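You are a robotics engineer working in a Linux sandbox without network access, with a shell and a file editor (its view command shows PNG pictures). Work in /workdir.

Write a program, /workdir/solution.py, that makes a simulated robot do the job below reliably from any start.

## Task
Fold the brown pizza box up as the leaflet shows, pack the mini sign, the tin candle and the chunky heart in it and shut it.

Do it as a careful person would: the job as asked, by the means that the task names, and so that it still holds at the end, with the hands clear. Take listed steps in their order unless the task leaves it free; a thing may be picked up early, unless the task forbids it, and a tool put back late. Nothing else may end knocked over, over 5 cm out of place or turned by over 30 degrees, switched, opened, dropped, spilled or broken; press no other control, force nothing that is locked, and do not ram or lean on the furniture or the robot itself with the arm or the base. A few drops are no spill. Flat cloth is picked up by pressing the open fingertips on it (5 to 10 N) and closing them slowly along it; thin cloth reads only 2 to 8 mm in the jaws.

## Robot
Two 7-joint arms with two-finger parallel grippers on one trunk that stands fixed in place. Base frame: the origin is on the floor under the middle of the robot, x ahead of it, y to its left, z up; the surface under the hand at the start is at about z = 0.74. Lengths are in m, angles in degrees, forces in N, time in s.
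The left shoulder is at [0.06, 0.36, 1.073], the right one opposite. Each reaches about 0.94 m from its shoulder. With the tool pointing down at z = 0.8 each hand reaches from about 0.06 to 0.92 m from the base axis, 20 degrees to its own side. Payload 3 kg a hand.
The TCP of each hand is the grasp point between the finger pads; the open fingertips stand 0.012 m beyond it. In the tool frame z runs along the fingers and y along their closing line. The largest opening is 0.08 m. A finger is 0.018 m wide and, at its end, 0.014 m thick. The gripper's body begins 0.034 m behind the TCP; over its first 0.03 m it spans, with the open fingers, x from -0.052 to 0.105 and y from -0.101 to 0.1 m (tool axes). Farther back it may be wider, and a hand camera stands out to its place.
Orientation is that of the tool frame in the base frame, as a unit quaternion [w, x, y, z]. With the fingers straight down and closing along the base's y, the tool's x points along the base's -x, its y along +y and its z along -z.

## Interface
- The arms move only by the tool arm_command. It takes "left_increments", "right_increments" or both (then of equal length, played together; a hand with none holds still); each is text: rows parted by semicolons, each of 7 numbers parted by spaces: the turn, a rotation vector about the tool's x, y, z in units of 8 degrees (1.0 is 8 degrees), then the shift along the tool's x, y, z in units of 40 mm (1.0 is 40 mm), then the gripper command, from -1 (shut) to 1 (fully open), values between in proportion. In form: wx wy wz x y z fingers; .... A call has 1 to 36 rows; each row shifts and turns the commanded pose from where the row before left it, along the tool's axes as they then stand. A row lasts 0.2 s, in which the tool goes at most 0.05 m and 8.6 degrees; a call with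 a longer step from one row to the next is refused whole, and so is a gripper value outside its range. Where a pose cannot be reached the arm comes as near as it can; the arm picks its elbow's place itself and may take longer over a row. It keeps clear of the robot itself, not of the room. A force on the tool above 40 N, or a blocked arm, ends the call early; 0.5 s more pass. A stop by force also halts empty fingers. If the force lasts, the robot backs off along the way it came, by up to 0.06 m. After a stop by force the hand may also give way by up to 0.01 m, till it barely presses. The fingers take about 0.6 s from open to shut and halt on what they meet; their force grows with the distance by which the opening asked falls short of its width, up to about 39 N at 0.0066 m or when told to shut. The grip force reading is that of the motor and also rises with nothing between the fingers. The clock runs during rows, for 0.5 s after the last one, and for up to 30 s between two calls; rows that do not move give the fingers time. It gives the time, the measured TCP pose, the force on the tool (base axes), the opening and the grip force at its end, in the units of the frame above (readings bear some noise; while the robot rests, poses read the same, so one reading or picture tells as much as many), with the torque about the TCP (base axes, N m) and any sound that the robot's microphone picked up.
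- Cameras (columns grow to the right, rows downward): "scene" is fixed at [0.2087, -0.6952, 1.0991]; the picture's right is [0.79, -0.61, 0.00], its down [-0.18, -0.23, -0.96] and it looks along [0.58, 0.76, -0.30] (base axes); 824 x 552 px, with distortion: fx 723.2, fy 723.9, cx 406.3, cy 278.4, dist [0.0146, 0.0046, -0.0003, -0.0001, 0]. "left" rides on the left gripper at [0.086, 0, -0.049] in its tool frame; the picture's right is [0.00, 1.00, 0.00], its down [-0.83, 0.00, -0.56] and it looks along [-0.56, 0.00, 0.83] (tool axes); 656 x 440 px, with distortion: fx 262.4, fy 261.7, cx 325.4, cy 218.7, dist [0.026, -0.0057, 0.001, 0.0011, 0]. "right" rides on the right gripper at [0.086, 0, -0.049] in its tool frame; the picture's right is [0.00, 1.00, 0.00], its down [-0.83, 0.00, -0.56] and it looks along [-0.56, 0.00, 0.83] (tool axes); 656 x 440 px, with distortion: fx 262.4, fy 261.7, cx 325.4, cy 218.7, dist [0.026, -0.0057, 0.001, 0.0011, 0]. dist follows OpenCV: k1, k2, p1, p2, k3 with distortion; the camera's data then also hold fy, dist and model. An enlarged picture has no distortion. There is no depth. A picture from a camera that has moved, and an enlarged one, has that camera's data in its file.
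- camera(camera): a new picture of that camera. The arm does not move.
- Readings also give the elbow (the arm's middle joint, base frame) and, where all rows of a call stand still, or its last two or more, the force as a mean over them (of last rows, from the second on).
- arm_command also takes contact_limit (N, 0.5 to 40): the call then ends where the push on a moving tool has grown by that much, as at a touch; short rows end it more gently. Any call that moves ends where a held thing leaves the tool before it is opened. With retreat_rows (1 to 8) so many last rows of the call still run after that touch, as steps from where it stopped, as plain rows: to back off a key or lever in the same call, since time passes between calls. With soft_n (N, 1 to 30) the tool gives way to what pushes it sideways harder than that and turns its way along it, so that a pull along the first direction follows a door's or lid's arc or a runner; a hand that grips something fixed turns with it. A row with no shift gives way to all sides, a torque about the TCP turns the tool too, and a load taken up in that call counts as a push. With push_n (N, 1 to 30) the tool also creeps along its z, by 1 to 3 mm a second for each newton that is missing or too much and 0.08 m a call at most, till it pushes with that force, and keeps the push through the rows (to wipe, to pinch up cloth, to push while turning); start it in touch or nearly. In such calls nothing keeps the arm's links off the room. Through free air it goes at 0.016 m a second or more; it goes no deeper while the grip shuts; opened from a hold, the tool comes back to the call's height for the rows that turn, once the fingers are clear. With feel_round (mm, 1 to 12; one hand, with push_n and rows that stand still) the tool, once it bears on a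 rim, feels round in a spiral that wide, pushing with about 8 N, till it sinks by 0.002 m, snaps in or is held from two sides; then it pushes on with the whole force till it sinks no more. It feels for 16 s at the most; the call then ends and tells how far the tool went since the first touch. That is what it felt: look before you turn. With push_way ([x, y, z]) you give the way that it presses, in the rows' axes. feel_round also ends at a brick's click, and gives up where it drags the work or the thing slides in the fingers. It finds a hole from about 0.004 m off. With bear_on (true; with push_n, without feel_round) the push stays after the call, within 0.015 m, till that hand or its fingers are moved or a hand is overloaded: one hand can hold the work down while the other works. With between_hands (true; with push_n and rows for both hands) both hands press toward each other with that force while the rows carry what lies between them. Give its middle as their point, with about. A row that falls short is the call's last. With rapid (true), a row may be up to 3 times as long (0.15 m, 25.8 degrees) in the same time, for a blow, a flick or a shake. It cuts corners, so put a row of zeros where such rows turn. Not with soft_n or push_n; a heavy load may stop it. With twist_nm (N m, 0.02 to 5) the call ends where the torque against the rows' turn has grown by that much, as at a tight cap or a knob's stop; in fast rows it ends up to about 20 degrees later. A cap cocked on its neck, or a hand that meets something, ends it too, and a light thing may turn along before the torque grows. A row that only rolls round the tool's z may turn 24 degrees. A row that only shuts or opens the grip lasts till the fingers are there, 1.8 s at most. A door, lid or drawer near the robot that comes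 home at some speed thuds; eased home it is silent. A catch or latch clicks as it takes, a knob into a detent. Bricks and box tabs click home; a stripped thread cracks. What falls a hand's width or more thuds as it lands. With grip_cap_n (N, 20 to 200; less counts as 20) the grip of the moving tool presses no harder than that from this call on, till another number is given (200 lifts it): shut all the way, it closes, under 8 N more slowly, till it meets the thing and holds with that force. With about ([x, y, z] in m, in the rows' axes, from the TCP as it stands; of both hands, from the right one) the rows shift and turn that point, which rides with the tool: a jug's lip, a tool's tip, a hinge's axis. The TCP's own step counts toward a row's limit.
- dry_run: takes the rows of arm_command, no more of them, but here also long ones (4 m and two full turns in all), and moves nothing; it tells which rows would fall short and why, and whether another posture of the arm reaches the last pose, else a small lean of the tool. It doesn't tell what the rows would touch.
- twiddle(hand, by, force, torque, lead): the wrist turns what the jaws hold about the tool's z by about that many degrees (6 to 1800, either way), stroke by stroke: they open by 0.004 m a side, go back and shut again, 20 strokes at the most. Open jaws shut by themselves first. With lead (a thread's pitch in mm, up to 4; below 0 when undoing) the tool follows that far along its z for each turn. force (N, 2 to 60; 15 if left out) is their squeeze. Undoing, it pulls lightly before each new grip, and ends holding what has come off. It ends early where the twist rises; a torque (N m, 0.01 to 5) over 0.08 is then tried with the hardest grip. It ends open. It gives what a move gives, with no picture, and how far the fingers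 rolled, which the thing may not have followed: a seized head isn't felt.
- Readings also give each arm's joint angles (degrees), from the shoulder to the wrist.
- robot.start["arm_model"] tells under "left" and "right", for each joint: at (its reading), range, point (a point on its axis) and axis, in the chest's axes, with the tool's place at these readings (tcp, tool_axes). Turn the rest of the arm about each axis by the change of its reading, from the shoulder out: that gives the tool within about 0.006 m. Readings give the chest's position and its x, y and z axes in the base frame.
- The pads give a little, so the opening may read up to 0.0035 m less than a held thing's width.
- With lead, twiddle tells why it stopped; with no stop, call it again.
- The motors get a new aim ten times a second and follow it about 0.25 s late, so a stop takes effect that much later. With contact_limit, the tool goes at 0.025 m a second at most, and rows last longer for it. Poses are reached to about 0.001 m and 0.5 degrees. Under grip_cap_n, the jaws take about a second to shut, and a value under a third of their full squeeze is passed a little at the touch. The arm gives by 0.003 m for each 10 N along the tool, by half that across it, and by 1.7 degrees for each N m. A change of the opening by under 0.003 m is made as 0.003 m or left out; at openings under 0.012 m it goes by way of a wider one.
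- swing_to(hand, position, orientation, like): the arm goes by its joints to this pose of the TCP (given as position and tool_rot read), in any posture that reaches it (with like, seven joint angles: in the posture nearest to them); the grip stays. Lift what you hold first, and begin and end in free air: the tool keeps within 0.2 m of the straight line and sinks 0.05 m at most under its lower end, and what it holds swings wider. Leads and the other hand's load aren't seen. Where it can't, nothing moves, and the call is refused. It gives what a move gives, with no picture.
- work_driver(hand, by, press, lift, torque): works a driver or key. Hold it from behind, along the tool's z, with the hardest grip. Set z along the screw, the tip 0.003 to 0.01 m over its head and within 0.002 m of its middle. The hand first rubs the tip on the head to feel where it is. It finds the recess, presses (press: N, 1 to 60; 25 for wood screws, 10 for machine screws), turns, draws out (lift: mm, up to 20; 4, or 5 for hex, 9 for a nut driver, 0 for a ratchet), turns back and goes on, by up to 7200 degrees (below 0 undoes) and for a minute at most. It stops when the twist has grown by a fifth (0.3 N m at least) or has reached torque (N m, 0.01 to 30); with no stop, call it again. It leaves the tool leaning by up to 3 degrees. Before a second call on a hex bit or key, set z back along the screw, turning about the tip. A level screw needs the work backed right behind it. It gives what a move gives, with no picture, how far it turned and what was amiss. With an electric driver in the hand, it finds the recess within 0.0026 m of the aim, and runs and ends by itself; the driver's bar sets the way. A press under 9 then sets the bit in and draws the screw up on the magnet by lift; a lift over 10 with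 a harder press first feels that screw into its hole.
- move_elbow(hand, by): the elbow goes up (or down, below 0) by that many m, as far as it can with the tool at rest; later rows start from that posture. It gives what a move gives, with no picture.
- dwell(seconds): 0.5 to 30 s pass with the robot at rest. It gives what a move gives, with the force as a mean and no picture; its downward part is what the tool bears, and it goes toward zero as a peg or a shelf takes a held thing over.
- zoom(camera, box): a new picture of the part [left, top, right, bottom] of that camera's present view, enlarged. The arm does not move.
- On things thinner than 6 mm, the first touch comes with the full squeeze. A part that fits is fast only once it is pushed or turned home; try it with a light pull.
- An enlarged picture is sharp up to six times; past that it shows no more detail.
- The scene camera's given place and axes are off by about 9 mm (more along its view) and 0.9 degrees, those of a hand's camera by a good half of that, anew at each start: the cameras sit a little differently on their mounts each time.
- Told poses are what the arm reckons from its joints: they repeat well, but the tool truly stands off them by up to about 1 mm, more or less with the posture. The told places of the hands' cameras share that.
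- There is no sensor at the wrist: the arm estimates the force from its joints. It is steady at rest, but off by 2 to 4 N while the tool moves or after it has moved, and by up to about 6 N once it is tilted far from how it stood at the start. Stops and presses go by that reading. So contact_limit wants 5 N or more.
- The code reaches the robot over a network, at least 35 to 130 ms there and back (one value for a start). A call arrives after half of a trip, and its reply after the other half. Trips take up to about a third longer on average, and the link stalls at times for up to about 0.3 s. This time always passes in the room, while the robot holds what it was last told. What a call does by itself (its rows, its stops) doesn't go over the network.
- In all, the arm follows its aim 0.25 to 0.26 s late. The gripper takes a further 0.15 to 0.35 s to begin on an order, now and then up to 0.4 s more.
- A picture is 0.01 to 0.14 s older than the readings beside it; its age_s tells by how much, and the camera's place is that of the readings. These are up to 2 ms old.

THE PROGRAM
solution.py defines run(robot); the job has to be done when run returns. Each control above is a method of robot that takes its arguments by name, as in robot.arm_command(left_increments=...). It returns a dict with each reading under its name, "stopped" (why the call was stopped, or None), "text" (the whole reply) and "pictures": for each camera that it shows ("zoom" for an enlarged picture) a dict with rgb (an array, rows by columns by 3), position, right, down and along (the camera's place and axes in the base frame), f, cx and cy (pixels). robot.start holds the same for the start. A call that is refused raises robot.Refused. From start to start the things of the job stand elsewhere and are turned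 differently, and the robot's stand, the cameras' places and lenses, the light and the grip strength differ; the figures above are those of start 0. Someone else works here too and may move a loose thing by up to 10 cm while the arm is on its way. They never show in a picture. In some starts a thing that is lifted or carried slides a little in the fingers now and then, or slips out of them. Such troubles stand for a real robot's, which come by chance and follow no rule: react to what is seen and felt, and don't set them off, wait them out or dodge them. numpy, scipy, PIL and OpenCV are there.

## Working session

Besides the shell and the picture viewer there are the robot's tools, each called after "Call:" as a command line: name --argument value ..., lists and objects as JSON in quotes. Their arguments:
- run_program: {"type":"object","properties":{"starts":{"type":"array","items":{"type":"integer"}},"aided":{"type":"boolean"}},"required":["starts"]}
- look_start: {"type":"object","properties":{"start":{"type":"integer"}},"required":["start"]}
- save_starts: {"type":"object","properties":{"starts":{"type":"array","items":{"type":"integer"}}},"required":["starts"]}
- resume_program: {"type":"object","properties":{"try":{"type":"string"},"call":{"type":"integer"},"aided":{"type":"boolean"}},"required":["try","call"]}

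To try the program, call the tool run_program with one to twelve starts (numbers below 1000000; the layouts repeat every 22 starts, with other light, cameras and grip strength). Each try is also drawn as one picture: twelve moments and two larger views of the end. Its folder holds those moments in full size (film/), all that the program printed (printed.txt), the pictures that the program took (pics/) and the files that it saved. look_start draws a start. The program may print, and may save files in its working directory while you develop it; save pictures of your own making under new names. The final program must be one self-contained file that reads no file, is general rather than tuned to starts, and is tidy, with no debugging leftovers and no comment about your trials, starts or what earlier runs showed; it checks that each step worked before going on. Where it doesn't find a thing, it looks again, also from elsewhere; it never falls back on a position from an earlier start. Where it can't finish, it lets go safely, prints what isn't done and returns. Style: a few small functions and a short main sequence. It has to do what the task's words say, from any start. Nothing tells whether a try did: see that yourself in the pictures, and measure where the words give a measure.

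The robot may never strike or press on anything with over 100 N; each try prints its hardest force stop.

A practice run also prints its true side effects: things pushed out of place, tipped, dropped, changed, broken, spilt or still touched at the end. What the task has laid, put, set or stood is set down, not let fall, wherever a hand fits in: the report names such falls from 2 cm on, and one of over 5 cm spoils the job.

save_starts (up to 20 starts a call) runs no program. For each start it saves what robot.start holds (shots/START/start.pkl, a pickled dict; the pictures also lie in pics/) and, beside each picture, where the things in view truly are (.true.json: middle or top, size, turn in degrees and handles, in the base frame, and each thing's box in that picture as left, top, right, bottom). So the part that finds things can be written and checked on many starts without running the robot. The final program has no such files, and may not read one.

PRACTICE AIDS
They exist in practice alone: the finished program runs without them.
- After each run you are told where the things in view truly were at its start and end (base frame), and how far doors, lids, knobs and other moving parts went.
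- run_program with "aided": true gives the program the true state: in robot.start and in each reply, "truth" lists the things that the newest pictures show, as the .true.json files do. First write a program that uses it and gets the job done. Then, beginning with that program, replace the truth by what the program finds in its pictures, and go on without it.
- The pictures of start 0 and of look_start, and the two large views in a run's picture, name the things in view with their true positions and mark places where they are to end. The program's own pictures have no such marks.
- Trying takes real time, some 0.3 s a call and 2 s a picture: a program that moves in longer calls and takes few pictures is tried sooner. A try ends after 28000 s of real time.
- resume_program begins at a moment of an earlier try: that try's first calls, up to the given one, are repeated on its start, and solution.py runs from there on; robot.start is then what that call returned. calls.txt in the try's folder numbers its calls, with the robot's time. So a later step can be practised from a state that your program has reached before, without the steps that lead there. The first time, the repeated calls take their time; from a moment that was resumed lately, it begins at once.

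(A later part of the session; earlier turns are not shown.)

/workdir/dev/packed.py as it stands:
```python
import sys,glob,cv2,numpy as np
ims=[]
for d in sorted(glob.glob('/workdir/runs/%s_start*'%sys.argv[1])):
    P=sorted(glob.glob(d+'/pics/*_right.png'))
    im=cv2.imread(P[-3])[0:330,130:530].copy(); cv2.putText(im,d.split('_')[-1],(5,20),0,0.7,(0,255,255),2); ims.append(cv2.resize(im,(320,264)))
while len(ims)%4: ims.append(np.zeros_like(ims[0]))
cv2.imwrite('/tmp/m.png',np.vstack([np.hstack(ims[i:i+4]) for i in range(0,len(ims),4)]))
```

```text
truly, parts that move: brown pizza box inner wall turns from 90 (shut) to 0 (open) degrees: 0 at the start, 0 to 119.3 on the way, 95.2 at the end; brown pizza box wall top turns from 90 (shut) to 0 (open) degrees: -0 at the start, -0 to 89 on the way, 83.9 at the end; brown pizza box front wall turns from 90 (shut) to 0 (open) degrees: -0 at the start, -0 to 91.7 on the way, 89.4 at the end; brown pizza box left front ear turns from 90 (shut) to 0 (open) degrees: -0 at the start, -75.1 to 100.6 on the way, 89.6 at the end; brown pizza box right back ear turns from 90 (shut) to 0 (open) degrees: 0 at the start, -75.5 to 90 on the way, 90 at the end; brown pizza box right lid wing turns from 90 (shut) to 0 (open) degrees: 0 at the start, 0 to 97.1 on the way, 87.7 at the end; brown pizza box right front ear turns from 90 (shut) to 0 (open) degrees: -0 at the start, -75.5 to 99.1 on the way, 89.6 at the end; brown pizza box right side turns from 90 (shut) to 0 (open) degrees: 0 at the start, 0 to 160.1 on the way, 89.4 at the end

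start 7036: the program ran to its end; ended at 929 s after 412 calls; force stops 0; side effects: none; picture: runs/186_start7036/film.png
truly, at the start (base frame, m): brown pizza box middle [0.663, 0.114, 0.741], turned -172.0 degrees; mini sign middle [0.574, -0.286, 0.751], turned -113.0 degrees; brown pizza box inside top [0.663, 0.113, 0.743], turned -172.0 degrees; tin candle middle [0.907, -0.268, 0.756], turned -127.0 degrees; chunky heart middle [0.6, 0.362, 0.75], turned 81.0 degrees; brown pizza box right lid wing middle [0.594, -0.126, 0.741], turned to 0.0 degrees (shut 90.0, open 0.0); brown pizza box lid flap middle [0.708, -0.215, 0.741], turned to 0.0 degrees (shut 90.0, open 0.0); brown pizza box lid middle [0.694, -0.11, 0.741], turned to 0.0 degrees (shut 90.0, open 0.0); brown pizza box right front ear middle [0.538, 0.216, 0.741], turned to -0.0 degrees (shut 90.0, open 0.0); brown pizza box right side middle [0.553, 0.1, 0.741], turned to 0.0 degrees (shut 90.0, open 0.0); brown pizza box right back ear middle [0.569, -0.015, 0.741], turned to 0.0 degrees (shut 90.0, open 0.0); brown pizza box left lid wing middle [0.794, -0.099, 0.741], turned to 0.0 degrees (shut 90.0, open 0.0); brown pizza box front wall middle [0.648, 0.229, 0.741], turned to -0.0 degrees (shut 90.0, open 0.0); brown pizza box wall top middle [0.644, 0.256, 0.741], turned to -0.0 degrees (shut 90.0, open 0.0); brown pizza box back wall middle [0.679, 0.0, 0.741], turned to -0.0 degrees (shut 90.0, open 0.0); brown pizza box inner wall middle [0.64, 0.283, 0.741], turned to 0.0 degrees (shut 90.0, open 0.0)
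truly, at the end (base frame, m): brown pizza box middle [0.534, -0.028, 0.741], turned 120.0 degrees; brown pizza box lid middle [0.53, -0.03, 0.786], turned to 91.7 degrees (shut 90.0, open 0.0); brown pizza box wall top middle [0.611, 0.017, 0.79], turned to 84.2 degrees (shut 90.0, open 0.0); brown pizza box right lid wing middle [0.491, 0.042, 0.767], turned to 87.7 degrees (shut 90.0, open 0.0); brown pizza box right side middle [0.49, 0.047, 0.766], turned to 89.4 degrees (shut 90.0, open 0.0); brown pizza box left lid wing middle [0.574, -0.101, 0.767], turned to 87.7 degrees (shut 90.0, open 0.0); brown pizza box left side middle [0.578, -0.103, 0.766], turned to 89.4 degrees (shut 90.0, open 0.0); brown pizza box inner wall middle [0.607, 0.015, 0.767], turned to 94.9 degrees (shut 90.0, open 0.0); brown pizza box lid flap middle [0.603, 0.012, 0.763], turned to 93.5 degrees (shut 90.0, open 0.0); brown pizza box front wall middle [0.613, 0.018, 0.766], turned to 89.4 degrees (shut 90.0, open 0.0); brown pizza box left back ear middle [0.488, -0.124, 0.766], turned to 90.0 degrees (shut 90.0, open 0.0); brown pizza box back wall middle [0.455, -0.074, 0.766], turned to 90.5 degrees (shut 90.0, open 0.0); tea towel middle [0.608, -0.557, 0.757], its own corners [[0.734, -0.555, 0.742], [0.639, -0.547, 0.741], [0.485, -0.625, 0.741], [0.557, -0.516, 0.755]], 19% lying open; box leaflet middle [0.934, 0.096, 0.873], turned -90.0 degrees
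truly, parts that move: brown pizza box right lid wing turns from 90 (shut) to 0 (open) degrees: 0 at the start, 0 to 97.1 on the way, 87.7 at the end; brown pizza box lid flap turns from 90 (shut) to 0 (open) degrees: 0 at the start, 0 to 172 on the way, 93.5 at the end; brown pizza box lid turns from 90 (shut) to 0 (open) degrees: 0 at the start, -1.2 to 91.7 on the way, 91.7 at the end; brown pizza box right front ear turns from 90 (shut) to 0 (open) degrees: -0 at the start, -75.3 to 99.7 on the way, 89.6 at the end; brown pizza box right side turns from 90 (shut) to 0 (open) degrees: 0 at the start, -0.3 to 160 on the way, 89.4 at the end; brown pizza box right back ear turns from 90 (shut) to 0 (open) degrees: 0 at the start, -75.2 to 90 on the way, 90 at the end; brown pizza box left lid wing turns from 90 (shut) to 0 (open) degrees: 0 at the start, 0 to 102 on the way, 87.7 at the end; brown pizza box front wall turns from 90 (shut) to 0 (open) degrees: -0 at the start, -0 to 91.9 on the way, 89.4 at the end

start 7037: the program ran to its end; ended at 1040 s after 474 calls; force stops 0; side effects: none; picture: runs/186_start7037/film.png
truly, at the start (base frame, m): brown pizza box middle [0.608, 0.016, 0.741], turned -173.0 degrees; mini sign middle [0.538, -0.375, 0.751], turned -118.0 degrees; brown pizza box inside top [0.608, 0.015, 0.743], turned -173.0 degrees; tin candle middle [0.875, -0.31, 0.756], turned -101.0 degrees; chunky heart middle [0.712, 0.261, 0.75], turned -158.0 degrees; brown pizza box lid flap middle [0.647, -0.314, 0.741], turned to 0.0 degrees (shut 90.0, open 0.0); brown pizza box right lid wing middle [0.535, -0.224, 0.741], turned to 0.0 degrees (shut 90.0, open 0.0); brown pizza box lid middle [0.635, -0.208,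 0.741], turned to 0.0 degrees (shut 90.0, open 0.0); brown pizza box inner wall middle [0.588, 0.185, 0.741], turned to 0.0 degrees (shut 90.0, open 0.0); brown pizza box wall top middle [0.591, 0.158, 0.741], turned to -0.0 degrees (shut 90.0, open 0.0); tea towel middle [0.608, -0.557, 0.757], its own corners [[0.734, -0.555, 0.742], [0.639, -0.547, 0.741], [0.485, -0.625, 0.741], [0.557, -0.515, 0.755]], 19% lying open; brown pizza box front wall middle [0.594, 0.131, 0.741], turned to -0.0 degrees (shut 90.0, open 0.0); brown pizza box right front ear middle [0.484, 0.12, 0.741], turned to -0.0 degrees (shut 90.0, open 0.0); brown pizza box left lid wing middle [0.735, -0.2, 0.741], turned to 0.0 degrees (shut 90.0, open 0.0); brown pizza box left front ear middle [0.704, 0.146, 0.741], turned to -0.0 degrees (shut 90.0, open 0.0); brown pizza box right back ear middle [0.512, -0.111, 0.741], turned to 0.0 degrees (shut 90.0, open 0.0)
truly, at the end (base frame, m): brown pizza box middle [0.533, -0.029, 0.741], turned 120.0 degrees; brown pizza box lid middle [0.529, -0.031, 0.786], turned to 91.7 degrees (shut 90.0, open 0.0); brown pizza box wall top middle [0.61, 0.015, 0.79], turned to 82.8 degrees (shut 90.0, open 0.0); brown pizza box right lid wing middle [0.49, 0.041, 0.767], turned to 87.7 degrees (shut 90.0, open 0.0); brown pizza box right side middle [0.49, 0.046, 0.766], turned to 89.4 degrees (shut 90.0, open 0.0); brown pizza box right front ear middle [0.581, 0.065, 0.766], turned to 89.6 degrees (shut 90.0, open 0.0); brown pizza box left lid wing middle [0.573, -0.102, 0.767], turned to 87.7 degrees (shut 90.0, open 0.0); brown pizza box left side middle [0.576, -0.104, 0.766], turned to 89.4 degrees (shut 90.0, open 0.0); brown pizza box inner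 wall middle [0.606, 0.013, 0.767], turned to 96.3 degrees (shut 90.0, open 0.0); brown pizza box lid flap middle [0.602, 0.011, 0.763], turned to 93.7 degrees (shut 90.0, open 0.0); brown pizza box front wall middle [0.613, 0.017, 0.766], turned to 89.4 degrees (shut 90.0, open 0.0); brown pizza box back wall middle [0.454, -0.075, 0.766], turned to 90.5 degrees (shut 90.0, open 0.0); box leaflet middle [0.902, -0.015, 0.873], turned -82.0 degrees; tea towel middle [0.608, -0.557, 0.757], its own corners [[0.734, -0.555, 0.742], [0.639, -0.547, 0.741], [0.485, -0.625, 0.741], [0.557, -0.515, 0.755]], 19% lying open
truly, parts that move: brown pizza box lid flap turns from 90 (shut) to 0 (open) degrees: 0 at the start, 0 to 172 on the way, 93.7 at the end; brown pizza box right lid wing turns from 90 (shut) to 0 (open) degrees: 0 at the start, 0 to 94.2 on the way, 87.7 at the end; brown pizza box lid turns from 90 (shut) to 0 (open) degrees: 0 at the start, -1.3 to 91.7 on the way, 91.7 at the end; brown pizza box inner wall turns from 90 (shut) to 0 (open) degrees: 0 at the start, 0 to 121.1 on the way, 96.3 at the end; brown pizza box wall top turns from 90 (shut) to 0 (open) degrees: -0 at the start, -0 to 88.2 on the way, 82.8 at the end; brown pizza box front wall turns from 90 (shut) to 0 (open) degrees: -0 at the start, -0.1 to 92.2 on the way, 89.4 at the end; brown pizza box right front ear turns from 90 (shut) to 0 (open) degrees: -0 at the start, -76.5 to 101 on the way, 89.6 at the end; brown pizza box left lid wing turns from 90 (shut) to 0 (open) degrees: 0 at the start, 0 to 101.9 on the way, 87.7 at the end

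start 7038: the program ran to its end; ended at 879 s after 395 calls; force stops 0; side effects: none; picture: runs/186_start7038/film.png
truly, at the start (base frame, m): brown pizza box middle [0.697, 0.058, 0.741], turned 176.0 degrees; mini sign middle [0.622, -0.367, 0.751], turned 48.0 degrees; brown pizza box inside top [0.697, 0.056, 0.743], turned 176.0 degrees; tin candle middle [0.921, -0.348, 0.756], turned 166.0 degrees; chunky heart middle [0.816, 0.318, 0.75], turned -15.0 degrees; brown pizza box right front ear middle [0.594, 0.182, 0.741], turned to -0.0 degrees (shut 90.0, open 0.0); brown pizza box inner wall middle [0.708, 0.227, 0.741], turned to 0.0 degrees (shut 90.0, open 0.0); brown pizza box wall top middle [0.706, 0.201, 0.741], turned to -0.0 degrees (shut 90.0, open 0.0); brown pizza box front wall middle [0.705, 0.173, 0.741], turned to -0.0 degrees (shut 90.0, open 0.0); brown pizza box right side middle [0.587, 0.064, 0.741], turned to 0.0 degrees (shut 90.0, open 0.0); brown pizza box left front ear middle [0.815, 0.168, 0.741], turned to -0.0 degrees (shut 90.0, open 0.0); brown pizza box right lid wing middle [0.583, -0.165, 0.741], turned to 0.0 degrees (shut 90.0, open 0.0); brown pizza box lid flap middle [0.677, -0.274, 0.741], turned to 0.0 degrees (shut 90.0, open 0.0); brown pizza box left side middle [0.808, 0.051, 0.741], turned to 0.0 degrees (shut 90.0, open 0.0); brown pizza box lid middle [0.683, -0.168, 0.741], turned to 0.0 degrees (shut 90.0, open 0.0); brown pizza box right back ear middle [0.58, -0.051, 0.741], turned to 0.0 degrees (shut 90.0, open 0.0)
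truly, at the end (base frame, m): brown pizza box middle [0.635, 0.048, 0.741], turned 121.0 degrees; brown pizza box inside top [0.633, 0.047, 0.743], turned 121.0 degrees; brown pizza box lid middle [0.631, 0.046, 0.786], turned to 91.7 degrees (shut 90.0, open 0.0); brown pizza box wall top middle [0.711, 0.094, 0.79], turned to 82.9 degrees (shut 90.0, open 0.0); brown pizza box right lid wing middle [0.59, 0.118, 0.767], turned to 87.7 degrees (shut 90.0, open 0.0); brown pizza box right side middle [0.59, 0.123, 0.766], turned to 89.4 degrees (shut 90.0, open 0.0); brown pizza box left lid wing middle [0.676, -0.023, 0.767], turned to 87.7 degrees (shut 90.0, open 0.0); brown pizza box left side middle [0.68, -0.026, 0.766], turned to 89.4 degrees (shut 90.0, open 0.0); brown pizza box inner wall middle [0.707, 0.092, 0.767], turned to 96.2 degrees (shut 90.0, open 0.0); brown pizza box lid flap middle [0.703, 0.09, 0.763], turned to 94.3 degrees (shut 90.0, open 0.0); brown pizza box front wall middle [0.713, 0.096, 0.766], turned to 89.4 degrees (shut 90.0, open 0.0); brown pizza box right back ear middle [0.529, 0.054, 0.766], turned to 90.0 degrees (shut 90.0, open 0.0); brown pizza box back wall middle [0.557, 0.001, 0.766], turned to 90.5 degrees (shut 90.0, open 0.0); box leaflet middle [1.057, 0.018, 0.873], turned -89.0 degrees
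truly, parts that move: brown pizza box right front ear turns from 90 (shut) to 0 (open) degrees: -0 at the start, -71.9 to 99.9 on the way, 89.6 at the end; brown pizza box inner wall turns from 90 (shut) to 0 (open) degrees: 0 at the start, 0 to 118.8 on the way, 96.2 at the end; brown pizza box wall top turns from 90 (shut) to 0 (open) degrees: -0 at the start, -0 to 88.9 on the way, 82.9 at the end; brown pizza box front wall turns from 90 (shut) to 0 (open) degrees: -0 at the start, -0 to 91.3 on the way, 89.4 at the end; brown pizza box right side turns from 90 (shut) to 0 (open) degrees: 0 at the start, -0.2 to 159 on the way, 89.4 at the end; brown pizza box left front ear turns from 90 (shut) to 0 (open) degrees: -0 at the start, -75.9 to 97.3 on the way, 89.6 at the end; brown pizza box right lid wing turns from 90 (shut) to 0 (open) degrees: 0 at the start, 0 to 93.8 on the way, 87.7 at the end; brown pizza box lid flap turns from 90 (shut) to 0 (open) degrees: 0 at the start, 0 to 172 on the way, 94.3 at the end

start 7039: the program ran to its end; ended at 932 s after 427 calls; force stops 0; side effects: none; picture: runs/186_start7039/film.png
truly, at the start (base frame, m): brown pizza box middle [0.665, 0.054, 0.741], turned -176.0 degrees; mini sign middle [0.921, -0.336, 0.751], turned -136.0 degrees; brown pizza box inside top [0.666, 0.052, 0.743], turned -176.0 degrees; tin candle middle [0.696, -0.377, 0.756], turned -150.0 degrees; chunky heart middle [0.674, 0.33, 0.75], turned 87.0 degrees; brown pizza box right front ear middle [0.546, 0.162, 0.741], turned to -0.0 degrees (shut 90.0, open 0.0); brown pizza box front wall middle [0.657, 0.169, 0.741], turned to -0.0 degrees (shut 90.0, open 0.0); brown pizza box wall top middle [0.654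, 0.197, 0.741], turned to -0.0 degrees (shut 90.0, open 0.0); brown pizza box inner wall middle [0.652, 0.223, 0.741], turned to 0.0 degrees (shut 90.0, open 0.0); brown pizza box right side middle [0.555, 0.045, 0.741], turned to -0.0 degrees (shut 90.0, open 0.0); brown pizza box left front ear middle [0.767, 0.179, 0.741], turned to -0.0 degrees (shut 90.0, open 0.0); brown pizza box right lid wing middle [0.583, -0.183, 0.741], turned to 0.0 degrees (shut 90.0, open 0.0); brown pizza box left side middle [0.776, 0.062, 0.741], turned to 0.0 degrees (shut 90.0, open 0.0); brown pizza box right back ear middle [0.564, -0.07, 0.741], turned to 0.0 degrees (shut 90.0, open 0.0); brown pizza box back wall middle [0.674, -0.062, 0.741], turned to -0.0 degrees (shut 90.0, open 0.0); brown pizza box lid flap middle [0.691, -0.277, 0.741], turned to 0.0 degrees (shut 90.0, open 0.0)
truly, at the end (base frame, m): brown pizza box middle [0.637, 0.046, 0.741], turned 122.0 degrees; brown pizza box inside top [0.635, 0.045, 0.743], turned 122.0 degrees; brown pizza box lid middle [0.633, 0.043, 0.786], turned to 91.7 degrees (shut 90.0, open 0.0); brown pizza box wall top middle [0.712, 0.092, 0.79], turned to 84.8 degrees (shut 90.0, open 0.0); brown pizza box right lid wing middle [0.592, 0.115, 0.767], turned to 87.7 degrees (shut 90.0, open 0.0); brown pizza box right side middle [0.591, 0.119, 0.766], turned to 89.4 degrees (shut 90.0, open 0.0); brown pizza box left lid wing middle [0.679, -0.026, 0.767], turned to 87.7 degrees (shut 90.0, open 0.0); brown pizza box left side middle [0.683, -0.028, 0.766], turned to 89.4 degrees (shut 90.0, open 0.0); brown pizza box inner wall middle [0.709, 0.09, 0.766], turned to 94.3 degrees (shut 90.0, open 0.0); brown pizza box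 lid flap middle [0.704, 0.087, 0.763], turned to 94.4 degrees (shut 90.0, open 0.0); brown pizza box front wall middle [0.715, 0.094, 0.766], turned to 89.4 degrees (shut 90.0, open 0.0); brown pizza box right back ear middle [0.53, 0.05, 0.766], turned to 90.0 degrees (shut 90.0, open 0.0); brown pizza box back wall middle [0.559, -0.003, 0.766], turned to 90.5 degrees (shut 90.0, open 0.0); box leaflet middle [1.03, -0.05, 0.873], turned -95.0 degrees
truly, parts that move: brown pizza box right front ear turns from 90 (shut) to 0 (open) degrees: -0 at the start, -74.8 to 99.7 on the way, 89.6 at the end; brown pizza box front wall turns from 90 (shut) to 0 (open) degrees: -0 at the start, -0 to 91.4 on the way, 89.4 at the end; brown pizza box wall top turns from 90 (shut) to 0 (open) degrees: -0 at the start, -0 to 88.7 on the way, 84.8 at the end; brown pizza box inner wall turns from 90 (shut) to 0 (open) degrees: 0 at the start, 0 to 115.1 on the way, 94.3 at the end; brown pizza box right side turns from 90 (shut) to 0 (open) degrees: -0 at the start, -0.2 to 159.9 on the way, 89.4 at the end; brown pizza box left front ear turns from 90 (shut) to 0 (open) degrees: -0 at the start, -75.4 to 97.7 on the way, 89.6 at the end; brown pizza box right lid wing turns from 90 (shut) to 0 (open) degrees: 0 at the start, 0 to 93.3 on the way, 87.7 at the end; brown pizza box left side turns from 90 (shut) to 0 (open) degrees: 0 at the start, 0 to 160.1 on the way, 89.4 at the end
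The mini sign slipped from the fingers; looking for it again.

start 7040: the program ran to its end; ended at 846 s after 372 calls; force stops 0; side effects: none; picture: runs/186_start7040/film.png
truly, at the start (base frame, m): brown pizza box middle [0.717, 0.069, 0.741], turned 166.0 degrees; mini sign middle [0.622, -0.329, 0.751], turned 2.0 degrees; brown pizza box inside top [0.717, 0.068, 0.743], turned 166.0 degrees; tin candle middle [0.753, -0.321, 0.756], turned -12.0 degrees; chunky heart middle [0.87, 0.33, 0.75], turned -91.0 degrees; brown pizza box lid flap middle [0.635, -0.252, 0.741], turned to 0.0 degrees (shut 90.0, open 0.0); brown pizza box right front ear middle [0.639, 0.211, 0.741], turned to -0.0 degrees (shut 90.0, open 0.0); brown pizza box right side middle [0.61, 0.097, 0.741], turned to 0.0 degrees (shut 90.0, open 0.0); brown pizza box right lid wing middle [0.563, -0.128, 0.741], turned to 0.0 degrees (shut 90.0, open 0.0); brown pizza box lid middle [0.661, -0.15, 0.741], turned to 0.0 degrees (shut 90.0, open 0.0); brown pizza box left lid wing middle [0.758, -0.178, 0.741], turned to 0.0 degrees (shut 90.0, open 0.0); brown pizza box right back ear middle [0.582, -0.015, 0.741], turned to 0.0 degrees (shut 90.0, open 0.0); brown pizza box front wall middle [0.746, 0.182, 0.741], turned to -0.0 degrees (shut 90.0, open 0.0); brown pizza box wall top middle [0.753, 0.208, 0.741], turned to -0.0 degrees (shut 90.0, open 0.0); brown pizza box inner wall middle [0.76, 0.234, 0.741], turned to 0.0 degrees (shut 90.0, open 0.0); tea towel middle [0.708, -0.557, 0.757], its own corners [[0.834, -0.555, 0.742], [0.739, -0.547, 0.741], [0.585, -0.625, 0.741], [0.657, -0.516, 0.755]], 19% lying open
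truly, at the end (base frame, m): brown pizza box middle [0.634, 0.043, 0.741], turned 121.0 degrees; brown pizza box inside top [0.633, 0.042, 0.743], turned 121.0 degrees; brown pizza box lid middle [0.63, 0.041, 0.786], turned to 91.7 degrees (shut 90.0, open 0.0); brown pizza box right lid wing middle [0.589, 0.113, 0.767], turned to 87.7 degrees (shut 90.0, open 0.0); brown pizza box wall top middle [0.71, 0.089, 0.79], turned to 86.4 degrees (shut 90.0, open 0.0); brown pizza box right side middle [0.589, 0.117, 0.766], turned to 89.4 degrees (shut 90.0, open 0.0); brown pizza box left lid wing middle [0.675, -0.029, 0.767], turned to 87.7 degrees (shut 90.0, open 0.0); brown pizza box left side middle [0.679, -0.031, 0.766], turned to 89.4 degrees (shut 90.0, open 0.0); brown pizza box inner wall middle [0.706, 0.087, 0.766], turned to 92.7 degrees (shut 90.0, open 0.0); brown pizza box lid flap middle [0.702, 0.084, 0.763], turned to 94.1 degrees (shut 90.0, open 0.0); brown pizza box front wall middle [0.713, 0.091, 0.766], turned to 89.4 degrees (shut 90.0, open 0.0); brown pizza box right back ear middle [0.528, 0.049, 0.766], turned to 90.0 degrees (shut 90.0, open 0.0); brown pizza box back wall middle [0.556, -0.004, 0.766], turned to 90.5 degrees (shut 90.0, open 0.0); box leaflet middle [1.033, -0.099, 0.873], turned -101.0 degrees
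truly, parts that move: brown pizza box lid flap turns from 90 (shut) to 0 (open) degrees: 0 at the start, 0 to 172 on the way, 94.1 at the end; brown pizza box right front ear turns from 90 (shut) to 0 (open) degrees: -0 at the start, -72.7 to 100.6 on the way, 89.6 at the end; brown pizza box right side turns from 90 (shut) to 0 (open) degrees: 0 at the start, 0 to 159.2 on the way, 89.4 at the end; brown pizza box right lid wing turns from 90 (shut) to 0 (open) degrees: 0 at the start, -0.3 to 90.8 on the way, 87.7 at the end; brown pizza box lid turns from 90 (shut) to 0 (open) degrees: 0 at the start, -1.3 to 91.7 on the way, 91.7 at the end; brown pizza box left lid wing turns from 90 (shut) to 0 (open) degrees: 0 at the start, 0 to 100.4 on the way, 87.7 at the end; brown pizza box right back ear turns from 90 (shut) to 0 (open) degrees: 0 at the start, -72.7 to 90 on the way, 90 at the end; brown pizza box front wall turns from 90 (shut) to 0 (open) degrees: -0 at the start, -0.1 to 91.5 on the way, 89.4 at the end

start 440015: the program ran to its end; ended at 941 s after 412 calls; force stops 0; side effects: none; picture: runs/186_start440015/film.png
truly, at the start (base frame, m): brown pizza box middle [0.679, 0.095, 0.741], turned 175.0 degrees; mini sign middle [0.866, -0.296, 0.751], turned 38.0 degrees; brown pizza box inside top [0.679, 0.093, 0.743], turned 175.0 degrees; tin candle middle [0.505, -0.264, 0.756], turned 85.0 degrees; chunky heart middle [0.629, 0.358, 0.75], turned 23.0 degrees; brown pizza box right front ear middle [0.58, 0.222, 0.741], turned to -0.0 degrees (shut 90.0, open 0.0); brown pizza box inner wall middle [0.695, 0.264, 0.741], turned to 0.0 degrees (shut 90.0, open 0.0); brown pizza box wall top middle [0.692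, 0.237, 0.741], turned to -0.0 degrees (shut 90.0, open 0.0); brown pizza box front wall middle [0.69, 0.21, 0.741], turned to -0.0 degrees (shut 90.0, open 0.0); brown pizza box right side middle [0.569, 0.105, 0.741], turned to 0.0 degrees (shut 90.0, open 0.0); brown pizza box lid flap middle [0.648, -0.236, 0.741], turned to 0.0 degrees (shut 90.0, open 0.0); brown pizza box lid middle [0.658, -0.131, 0.741], turned to 0.0 degrees (shut 90.0, open 0.0); brown pizza box right lid wing middle [0.558, -0.125, 0.741], turned to 0.0 degrees (shut 90.0, open 0.0); brown pizza box left lid wing middle [0.758, -0.143, 0.741], turned to 0.0 degrees (shut 90.0, open 0.0); brown pizza box left front ear middle [0.8, 0.201, 0.741], turned to -0.0 degrees (shut 90.0, open 0.0); brown pizza box right back ear middle [0.558, -0.01, 0.741], turned to 0.0 degrees (shut 90.0, open 0.0)
truly, at the end (base frame, m): brown pizza box middle [0.535, -0.027, 0.741], turned 121.0 degrees; brown pizza box inside top [0.533, -0.028, 0.743], turned 121.0 degrees; brown pizza box lid middle [0.531, -0.03, 0.786], turned to 91.7 degrees (shut 90.0, open 0.0); brown pizza box wall top middle [0.611, 0.018, 0.79], turned to 83.9 degrees (shut 90.0, open 0.0); brown pizza box right lid wing middle [0.49, 0.042, 0.767], turned to 87.7 degrees (shut 90.0, open 0.0); brown pizza box right side middle [0.49, 0.047, 0.766], turned to 89.4 degrees (shut 90.0, open 0.0); brown pizza box left lid wing middle [0.576, -0.099, 0.767], turned to 87.8 degrees (shut 90.0, open 0.0); brown pizza box left side middle [0.58, -0.102, 0.766], turned to 89.4 degrees (shut 90.0, open 0.0); brown pizza box inner wall middle [0.607, 0.016, 0.767], turned to 95.2 degrees (shut 90.0, open 0.0); brown pizza box lid flap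 middle [0.603, 0.014, 0.763], turned to 94.3 degrees (shut 90.0, open 0.0); brown pizza box front wall middle [0.613, 0.02, 0.766], turned to 89.4 degrees (shut 90.0, open 0.0); brown pizza box right back ear middle [0.428, -0.022, 0.766], turned to 90.0 degrees (shut 90.0, open 0.0); brown pizza box back wall middle [0.456, -0.075, 0.766], turned to 90.5 degrees (shut 90.0, open 0.0); box leaflet middle [0.924, -0.012, 0.873], turned -97.0 degrees; tea towel middle [0.608, -0.557, 0.757], its own corners [[0.734, -0.555, 0.742], [0.639, -0.547, 0.741], [0.485, -0.625, 0.741], [0.557, -0.515, 0.755]], 19% lying open
truly, parts that move: brown pizza box right front ear turns from 90 (shut) to 0 (open) degrees: -0 at the start, -74.7 to 99.1 on the way, 89.6 at the end; brown pizza box inner wall turns from 90 (shut) to 0 (open) degrees: 0 at the start, 0 to 120.4 on the way, 95.2 at the end; brown pizza box wall top turns from 90 (shut) to 0 (open) degrees: -0 at the start, -0 to 89 on the way, 83.9 at the end; brown pizza box front wall turns from 90 (shut) to 0 (open) degrees: -0 at the start, -0 to 91.5 on the way, 89.4 at the end; brown pizza box right side turns from 90 (shut) to 0 (open) degrees: 0 at the start, -0.2 to 159.9 on the way, 89.4 at the end; brown pizza box lid flap turns from 90 (shut) to 0 (open) degrees: 0 at the start, 0 to 172 on the way, 94.3 at the end; brown pizza box lid turns from 90 (shut) to 0 (open) degrees: 0 at the start, -1.1 to 91.7 on the way, 91.7 at the end; brown pizza box right lid wing turns from 90 (shut) to 0 (open) degrees: 0 at the start, 0 to 95.8 on the way, 87.7 at the end

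start 440016: the program ran to its end; ended at 933 s after 418 calls; force stops 1, the hardest at 40 N; side effects: none; picture: runs/186_start440016/film.png
truly, at the start (base frame, m): brown pizza box middle [0.625, 0.067, 0.741], turned -176.0 degrees; mini sign middle [0.512, -0.321, 0.751], turned 81.0 degrees; brown pizza box inside top [0.625, 0.065, 0.743], turned -176.0 degrees; tin candle middle [0.848, -0.257, 0.756], turned 54.0 degrees; chunky heart middle [0.729, 0.365, 0.75], turned 143.0 degrees; brown pizza box inner wall middle [0.614, 0.237, 0.741], turned to 0.0 degrees (shut 90.0, open 0.0); brown pizza box wall top middle [0.616, 0.21, 0.741], turned to -0.0 degrees (shut 90.0, open 0.0); brown pizza box front wall middle [0.617, 0.183, 0.741], turned to -0.0 degrees (shut 90.0, open 0.0); brown pizza box right lid wing middle [0.54, -0.169, 0.741], turned to 0.0 degrees (shut 90.0, open 0.0); brown pizza box right front ear middle [0.507, 0.177, 0.741], turned to -0.0 degrees (shut 90.0, open 0.0); brown pizza box left front ear middle [0.727, 0.191, 0.741], turned to -0.0 degrees (shut 90.0, open 0.0); brown pizza box lid middle [0.64, -0.159, 0.741], turned to 0.0 degrees (shut 90.0, open 0.0); brown pizza box lid flap middle [0.647, -0.264, 0.741], turned to 0.0 degrees (shut 90.0, open 0.0); brown pizza box right back ear middle [0.522, -0.055, 0.741], turned to 0.0 degrees (shut 90.0, open 0.0); brown pizza box right side middle [0.515, 0.06, 0.741], turned to 0.0 degrees (shut 90.0, open 0.0); brown pizza box back wall middle [0.633, -0.049, 0.741], turned to -0.0 degrees (shut 90.0, open 0.0)
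truly, at the end (base frame, m): brown pizza box middle [0.533, -0.03, 0.741], turned 122.0 degrees; brown pizza box inside top [0.532, -0.031, 0.743], turned 122.0 degrees; brown pizza box lid middle [0.529, -0.033, 0.786], turned to 91.7 degrees (shut 90.0, open 0.0); brown pizza box wall top middle [0.608, 0.017, 0.79], turned to 85.1 degrees (shut 90.0, open 0.0); brown pizza box right lid wing middle [0.488, 0.038, 0.767], turned to 87.7 degrees (shut 90.0, open 0.0); brown pizza box right side middle [0.487, 0.043, 0.766], turned to 89.4 degrees (shut 90.0, open 0.0); brown pizza box left lid wing middle [0.576, -0.102, 0.767], turned to 87.7 degrees (shut 90.0, open 0.0); brown pizza box left side middle [0.579, -0.104, 0.766], turned to 89.4 degrees (shut 90.0, open 0.0); brown pizza box inner wall middle [0.605, 0.015, 0.766], turned to 94.0 degrees (shut 90.0, open 0.0); brown pizza box lid flap middle [0.601, 0.012, 0.763], turned to 93.7 degrees (shut 90.0, open 0.0); brown pizza box front wall middle [0.611, 0.018, 0.766], turned to 89.4 degrees (shut 90.0, open 0.0); brown pizza box left back ear middle [0.49, -0.128, 0.766], turned to 90.0 degrees (shut 90.0, open 0.0); brown pizza box back wall middle [0.456, -0.079, 0.766], turned to 90.5 degrees (shut 90.0, open 0.0); tea towel middle [0.608, -0.557, 0.757], its own corners [[0.734, -0.555, 0.742], [0.639, -0.547, 0.741], [0.485, -0.625, 0.741], [0.557, -0.516, 0.755]], 19% lying open; box leaflet middle [0.951, 0.037, 0.873], turned -95.0 degrees
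truly, parts that move: brown pizza box inner wall turns from 90 (shut) to 0 (open) degrees: 0 at the start, 0 to 115.9 on the way, 94 at the end; brown pizza box wall top turns from 90 (shut) to 0 (open) degrees: -0 at the start, -0 to 89.3 on the way, 85.1 at the end; brown pizza box front wall turns from 90 (shut) to 0 (open) degrees: -0 at the start, -0.1 to 91.7 on the way, 89.4 at the end; brown pizza box right lid wing turns from 90 (shut) to 0 (open) degrees: 0 at the start, 0 to 93.2 on the way, 87.7 at the end; brown pizza box right front ear turns from 90 (shut) to 0 (open) degrees: -0 at the start, -75.6 to 99.3 on the way, 89.6 at the end; brown pizza box left front ear turns from 90 (shut) to 0 (open) degrees: -0 at the start, -76.6 to 100.7 on the way, 89.6 at the end; brown pizza box lid turns from 90 (shut) to 0 (open) degrees: 0 at the start, -0.9 to 91.7 on the way, 91.7 at the end; brown pizza box lid flap turns from 90 (shut) to 0 (open) degrees: 0 at the start, 0 to 172 on the way, 93.7 at the end

start 440017: the program ran to its end; ended at 926 s after 414 calls; force stops 0; side effects: none; picture: runs/186_start440017/film.png
truly, at the start (base frame, m): brown pizza box middle [0.687, -0.059, 0.741], turned -162.0 degrees; mini sign middle [0.563, -0.312, 0.751], turned -73.0 degrees; brown pizza box inside top [0.688, -0.061, 0.743], turned -162.0 degrees; tin candle middle [0.874, -0.439, 0.756], turned 0.0 degrees; chunky heart middle [0.64, 0.24, 0.75], turned 174.0 degrees; brown pizza box right front ear middle [0.545, 0.018, 0.741], turned to -0.0 degrees (shut 90.0, open 0.0); brown pizza box inner wall middle [0.634, 0.103, 0.741], turned to 0.0 degrees (shut 90.0, open 0.0); brown pizza box wall top middle [0.642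, 0.077, 0.741], turned to -0.0 degrees (shut 90.0, open 0.0); brown pizza box front wall middle [0.651, 0.051, 0.741], turned to -0.0 degrees (shut 90.0, open 0.0); brown pizza box right lid wing middle [0.663, -0.308, 0.741], turned to 0.0 degrees (shut 90.0, open 0.0); brown pizza box right back ear middle [0.618, -0.203, 0.741], turned to 0.0 degrees (shut 90.0, open 0.0); brown pizza box right side middle [0.582, -0.094, 0.741], turned to 0.0 degrees (shut 90.0, open 0.0); brown pizza box left front ear middle [0.755, 0.087, 0.741], turned to -0.0 degrees (shut 90.0, open 0.0); brown pizza box lid middle [0.758, -0.274, 0.741], turned to 0.0 degrees (shut 90.0, open 0.0); brown pizza box back wall middle [0.723, -0.169, 0.741], turned to -0.0 degrees (shut 90.0, open 0.0); brown pizza box lid flap middle [0.791, -0.375, 0.741], turned to 0.0 degrees (shut 90.0, open 0.0)
truly, at the end (base frame, m): brown pizza box middle [0.586, 0.01, 0.741], turned 121.0 degrees; brown pizza box inside top [0.585, 0.009, 0.743], turned 121.0 degrees; brown pizza box lid middle [0.582, 0.008, 0.786], turned to 91.7 degrees (shut 90.0, open 0.0); brown pizza box wall top middle [0.662, 0.056, 0.79], turned to 83.4 degrees (shut 90.0, open 0.0); brown pizza box right lid wing middle [0.542, 0.08, 0.767], turned to 87.7 degrees (shut 90.0, open 0.0); brown pizza box right side middle [0.542, 0.084, 0.766], turned to 89.4 degrees (shut 90.0, open 0.0); brown pizza box left lid wing middle [0.627, -0.062, 0.767], turned to 87.7 degrees (shut 90.0, open 0.0); brown pizza box left side middle [0.631, -0.064, 0.766], turned to 89.4 degrees (shut 90.0, open 0.0); brown pizza box inner wall middle [0.659, 0.054, 0.767], turned to 95.6 degrees (shut 90.0, open 0.0); brown pizza box lid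 flap middle [0.655, 0.051, 0.763], turned to 93.9 degrees (shut 90.0, open 0.0); brown pizza box front wall middle [0.665, 0.057, 0.766], turned to 89.4 degrees (shut 90.0, open 0.0); brown pizza box back wall middle [0.508, -0.037, 0.766], turned to 90.5 degrees (shut 90.0, open 0.0); box leaflet middle [0.974, -0.017, 0.873], turned -92.0 degrees
truly, parts that move: brown pizza box right front ear turns from 90 (shut) to 0 (open) degrees: -0 at the start, -75.3 to 99.8 on the way, 89.6 at the end; brown pizza box inner wall turns from 90 (shut) to 0 (open) degrees: 0 at the start, 0 to 118.7 on the way, 95.6 at the end; brown pizza box wall top turns from 90 (shut) to 0 (open) degrees: -0 at the start, -0 to 88.5 on the way, 83.4 at the end; brown pizza box front wall turns from 90 (shut) to 0 (open) degrees: -0 at the start, -0.1 to 91.9 on the way, 89.4 at the end; brown pizza box right lid wing turns from 90 (shut) to 0 (open) degrees: 0 at the start, 0 to 97 on the way, 87.7 at the end; brown pizza box right back ear turns from 90 (shut) to 0 (open) degrees: 0 at the start, -75.2 to 90 on the way, 90 at the end; brown pizza box right side turns from 90 (shut) to 0 (open) degrees: 0 at the start, 0 to 160 on the way, 89.4 at the end; brown pizza box left front ear turns from 90 (shut) to 0 (open) degrees: -0 at the start, -76.6 to 102.4 on the way, 89.6 at the end

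start 440018: the program ran to its end; ended at 967 s after 432 calls; force stops 0; side effects: none; picture: runs/186_start440018/film.png
truly, at the start (base frame, m): brown pizza box middle [0.663, 0.114, 0.741], turned -172.0 degrees; mini sign middle [0.574, -0.286, 0.751], turned -113.0 degrees; brown pizza box inside top [0.663, 0.113, 0.743], turned -172.0 degrees; tin candle middle [0.907, -0.268, 0.756], turned -127.0 degrees; chunky heart middle [0.6, 0.362, 0.75], turned 81.0 degrees; brown pizza box inner wall middle [0.64, 0.283, 0.741], turned to 0.0 degrees (shut 90.0, open 0.0); brown pizza box wall top middle [0.644, 0.256, 0.741], turned to -0.0 degrees (shut 90.0, open 0.0); brown pizza box right front ear middle [0.538, 0.216, 0.741], turned to -0.0 degrees (shut 90.0, open 0.0); brown pizza box front wall middle [0.648, 0.229, 0.741], turned to -0.0 degrees (shut 90.0, open 0.0); brown pizza box lid flap middle [0.708, -0.215, 0.741], turned to 0.0 degrees (shut 90.0, open 0.0); brown pizza box right lid wing middle [0.594, -0.126, 0.741], turned to 0.0 degrees (shut 90.0, open 0.0); brown pizza box left front ear middle [0.757, 0.246, 0.741], turned to -0.0 degrees (shut 90.0, open 0.0); brown pizza box right side middle [0.553, 0.1, 0.741], turned to 0.0 degrees (shut 90.0, open 0.0); brown pizza box lid middle [0.694, -0.11, 0.741], turned to 0.0 degrees (shut 90.0, open 0.0); brown pizza box left side middle [0.773, 0.129, 0.741], turned to 0.0 degrees (shut 90.0, open 0.0); brown pizza box left lid wing middle [0.794, -0.099, 0.741], turned to 0.0 degrees (shut 90.0, open 0.0)
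truly, at the end (base frame, m): brown pizza box middle [0.536, -0.028, 0.741], turned 120.0 degrees; brown pizza box inside top [0.534, -0.028, 0.743], turned 120.0 degrees; brown pizza box lid middle [0.532, -0.03, 0.786], turned to 91.7 degrees (shut 90.0, open 0.0); brown pizza box wall top middle [0.613, 0.016, 0.79], turned to 84.5 degrees (shut 90.0, open 0.0); brown pizza box right lid wing middle [0.493, 0.043, 0.767], turned to 87.7 degrees (shut 90.0, open 0.0); brown pizza box right side middle [0.493, 0.048, 0.766], turned to 89.4 degrees (shut 90.0, open 0.0); brown pizza box left lid wing middle [0.575, -0.101, 0.767], turned to 87.8 degrees (shut 90.0, open 0.0); brown pizza box left side middle [0.579, -0.103, 0.766], turned to 89.4 degrees (shut 90.0, open 0.0); brown pizza box inner wall middle [0.609, 0.014, 0.767], turned to 94.6 degrees (shut 90.0, open 0.0); brown pizza box lid flap middle [0.605, 0.012, 0.763], turned to 94.5 degrees (shut 90.0, open 0.0); brown pizza box front wall middle [0.616, 0.018, 0.766], turned to 89.4 degrees (shut 90.0, open 0.0); brown pizza box right back ear middle [0.43, -0.019, 0.766], turned to 90.0 degrees (shut 90.0, open 0.0); brown pizza box left back ear middle [0.489, -0.123, 0.766], turned to 90.0 degrees (shut 90.0, open 0.0); brown pizza box back wall middle [0.456, -0.073, 0.766], turned to 90.5 degrees (shut 90.0, open 0.0); tea towel middle [0.608, -0.557, 0.757], its own corners [[0.734, -0.555, 0.742], [0.639, -0.547, 0.741], [0.485, -0.625, 0.741], [0.557, -0.516, 0.755]], 19% lying open; box leaflet middle [0.934, 0.096, 0.873], turned -90.0 degrees
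truly, parts that move: brown pizza box inner wall turns from 90 (shut) to 0 (open) degrees: 0 at the start, 0 to 115 on the way, 94.6 at the end; brown pizza box wall top turns from 90 (shut) to 0 (open) degrees: -0 at the start, -0 to 88.7 on the way, 84.5 at the end; brown pizza box right front ear turns from 90 (shut) to 0 (open) degrees: -0 at the start, -76.3 to 99.7 on the way, 89.6 at the end; brown pizza box front wall turns from 90 (shut) to 0 (open) degrees: -0 at the start, -0 to 91.3 on the way, 89.4 at the end; brown pizza box lid flap turns from 90 (shut) to 0 (open) degrees: 0 at the start, 0 to 172 on the way, 94.5 at the end; brown pizza box right lid wing turns from 90 (shut) to 0 (open) degrees: 0 at the start, 0 to 94.6 on the way, 87.7 at the end; brown pizza box left front ear turns from 90 (shut) to 0 (open) degrees: -0 at the start, -76.8 to 97.4 on the way, 89.6 at the end; brown pizza box right side turns from 90 (shut) to 0 (open) degrees: 0 at the start, 0 to 160.3 on the way, 89.4 at the end
```

```bash
cd /workdir && for d in runs/186_start*; do echo "== $d $(cat $d/printed.txt | tr '\n' '|')"; done; python3 dev/packed.py 186; cmp solution.py runs/186_start7033/solution.py && echo same; cat runs/18[456]_start*/printed.txt | sort | uniq -c; grep -n -E "truth|open\(|imwrite|\.save|pickle|import os|import sys" solution.py; python3 -m pyflakes solution.py 2>&1 | head
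```

```text
== runs/186_start440015 
== runs/186_start440016 
== runs/186_start440017 
== runs/186_start440018 
== runs/186_start7033 
== runs/186_start7034 
== runs/186_start7035 
== runs/186_start7036 
== runs/186_start7037 
== runs/186_start7038 
== runs/186_start7039 The mini sign slipped from the fingers; looking for it again.|
== runs/186_start7040 
same
      2 The mini sign slipped from the fingers; looking for it again.
      2 The tin candle slipped from the fingers; looking for it again.
python3.13: No module named pyflakes
```

View /tmp/m.png

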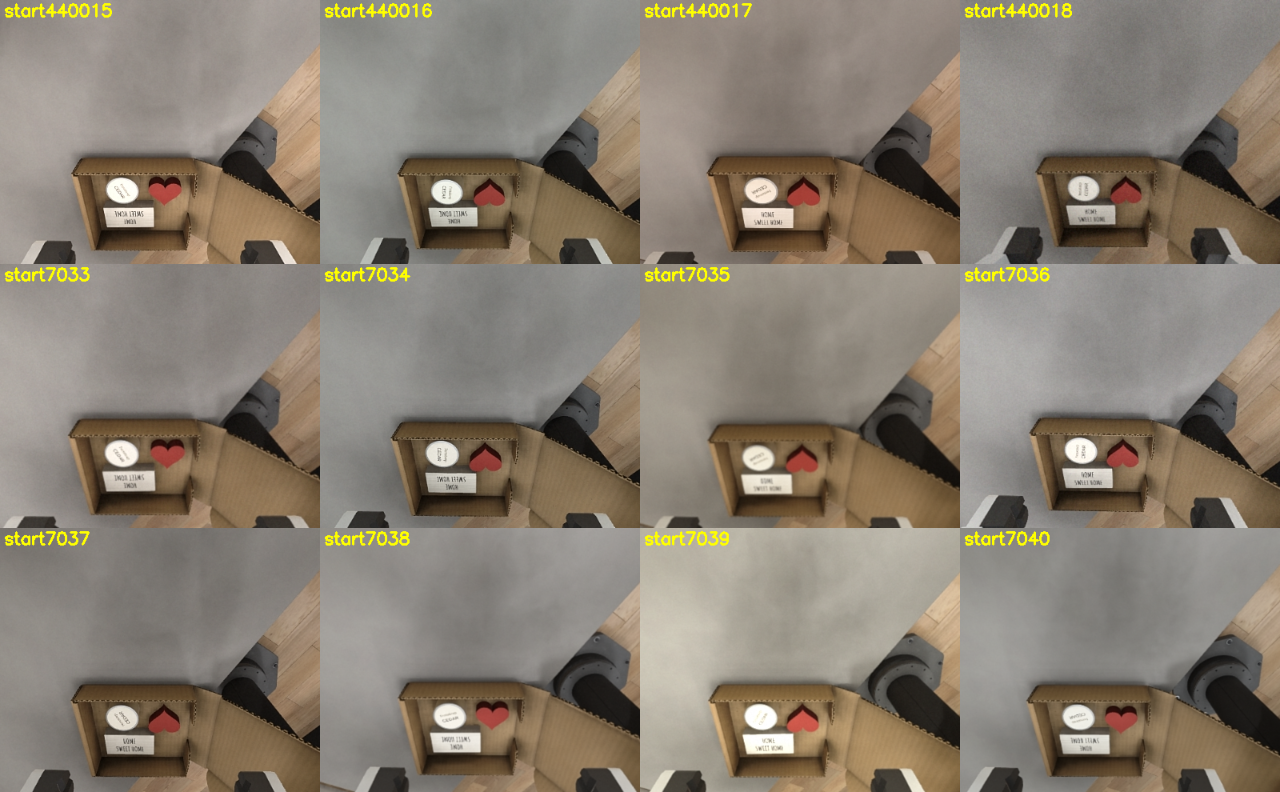

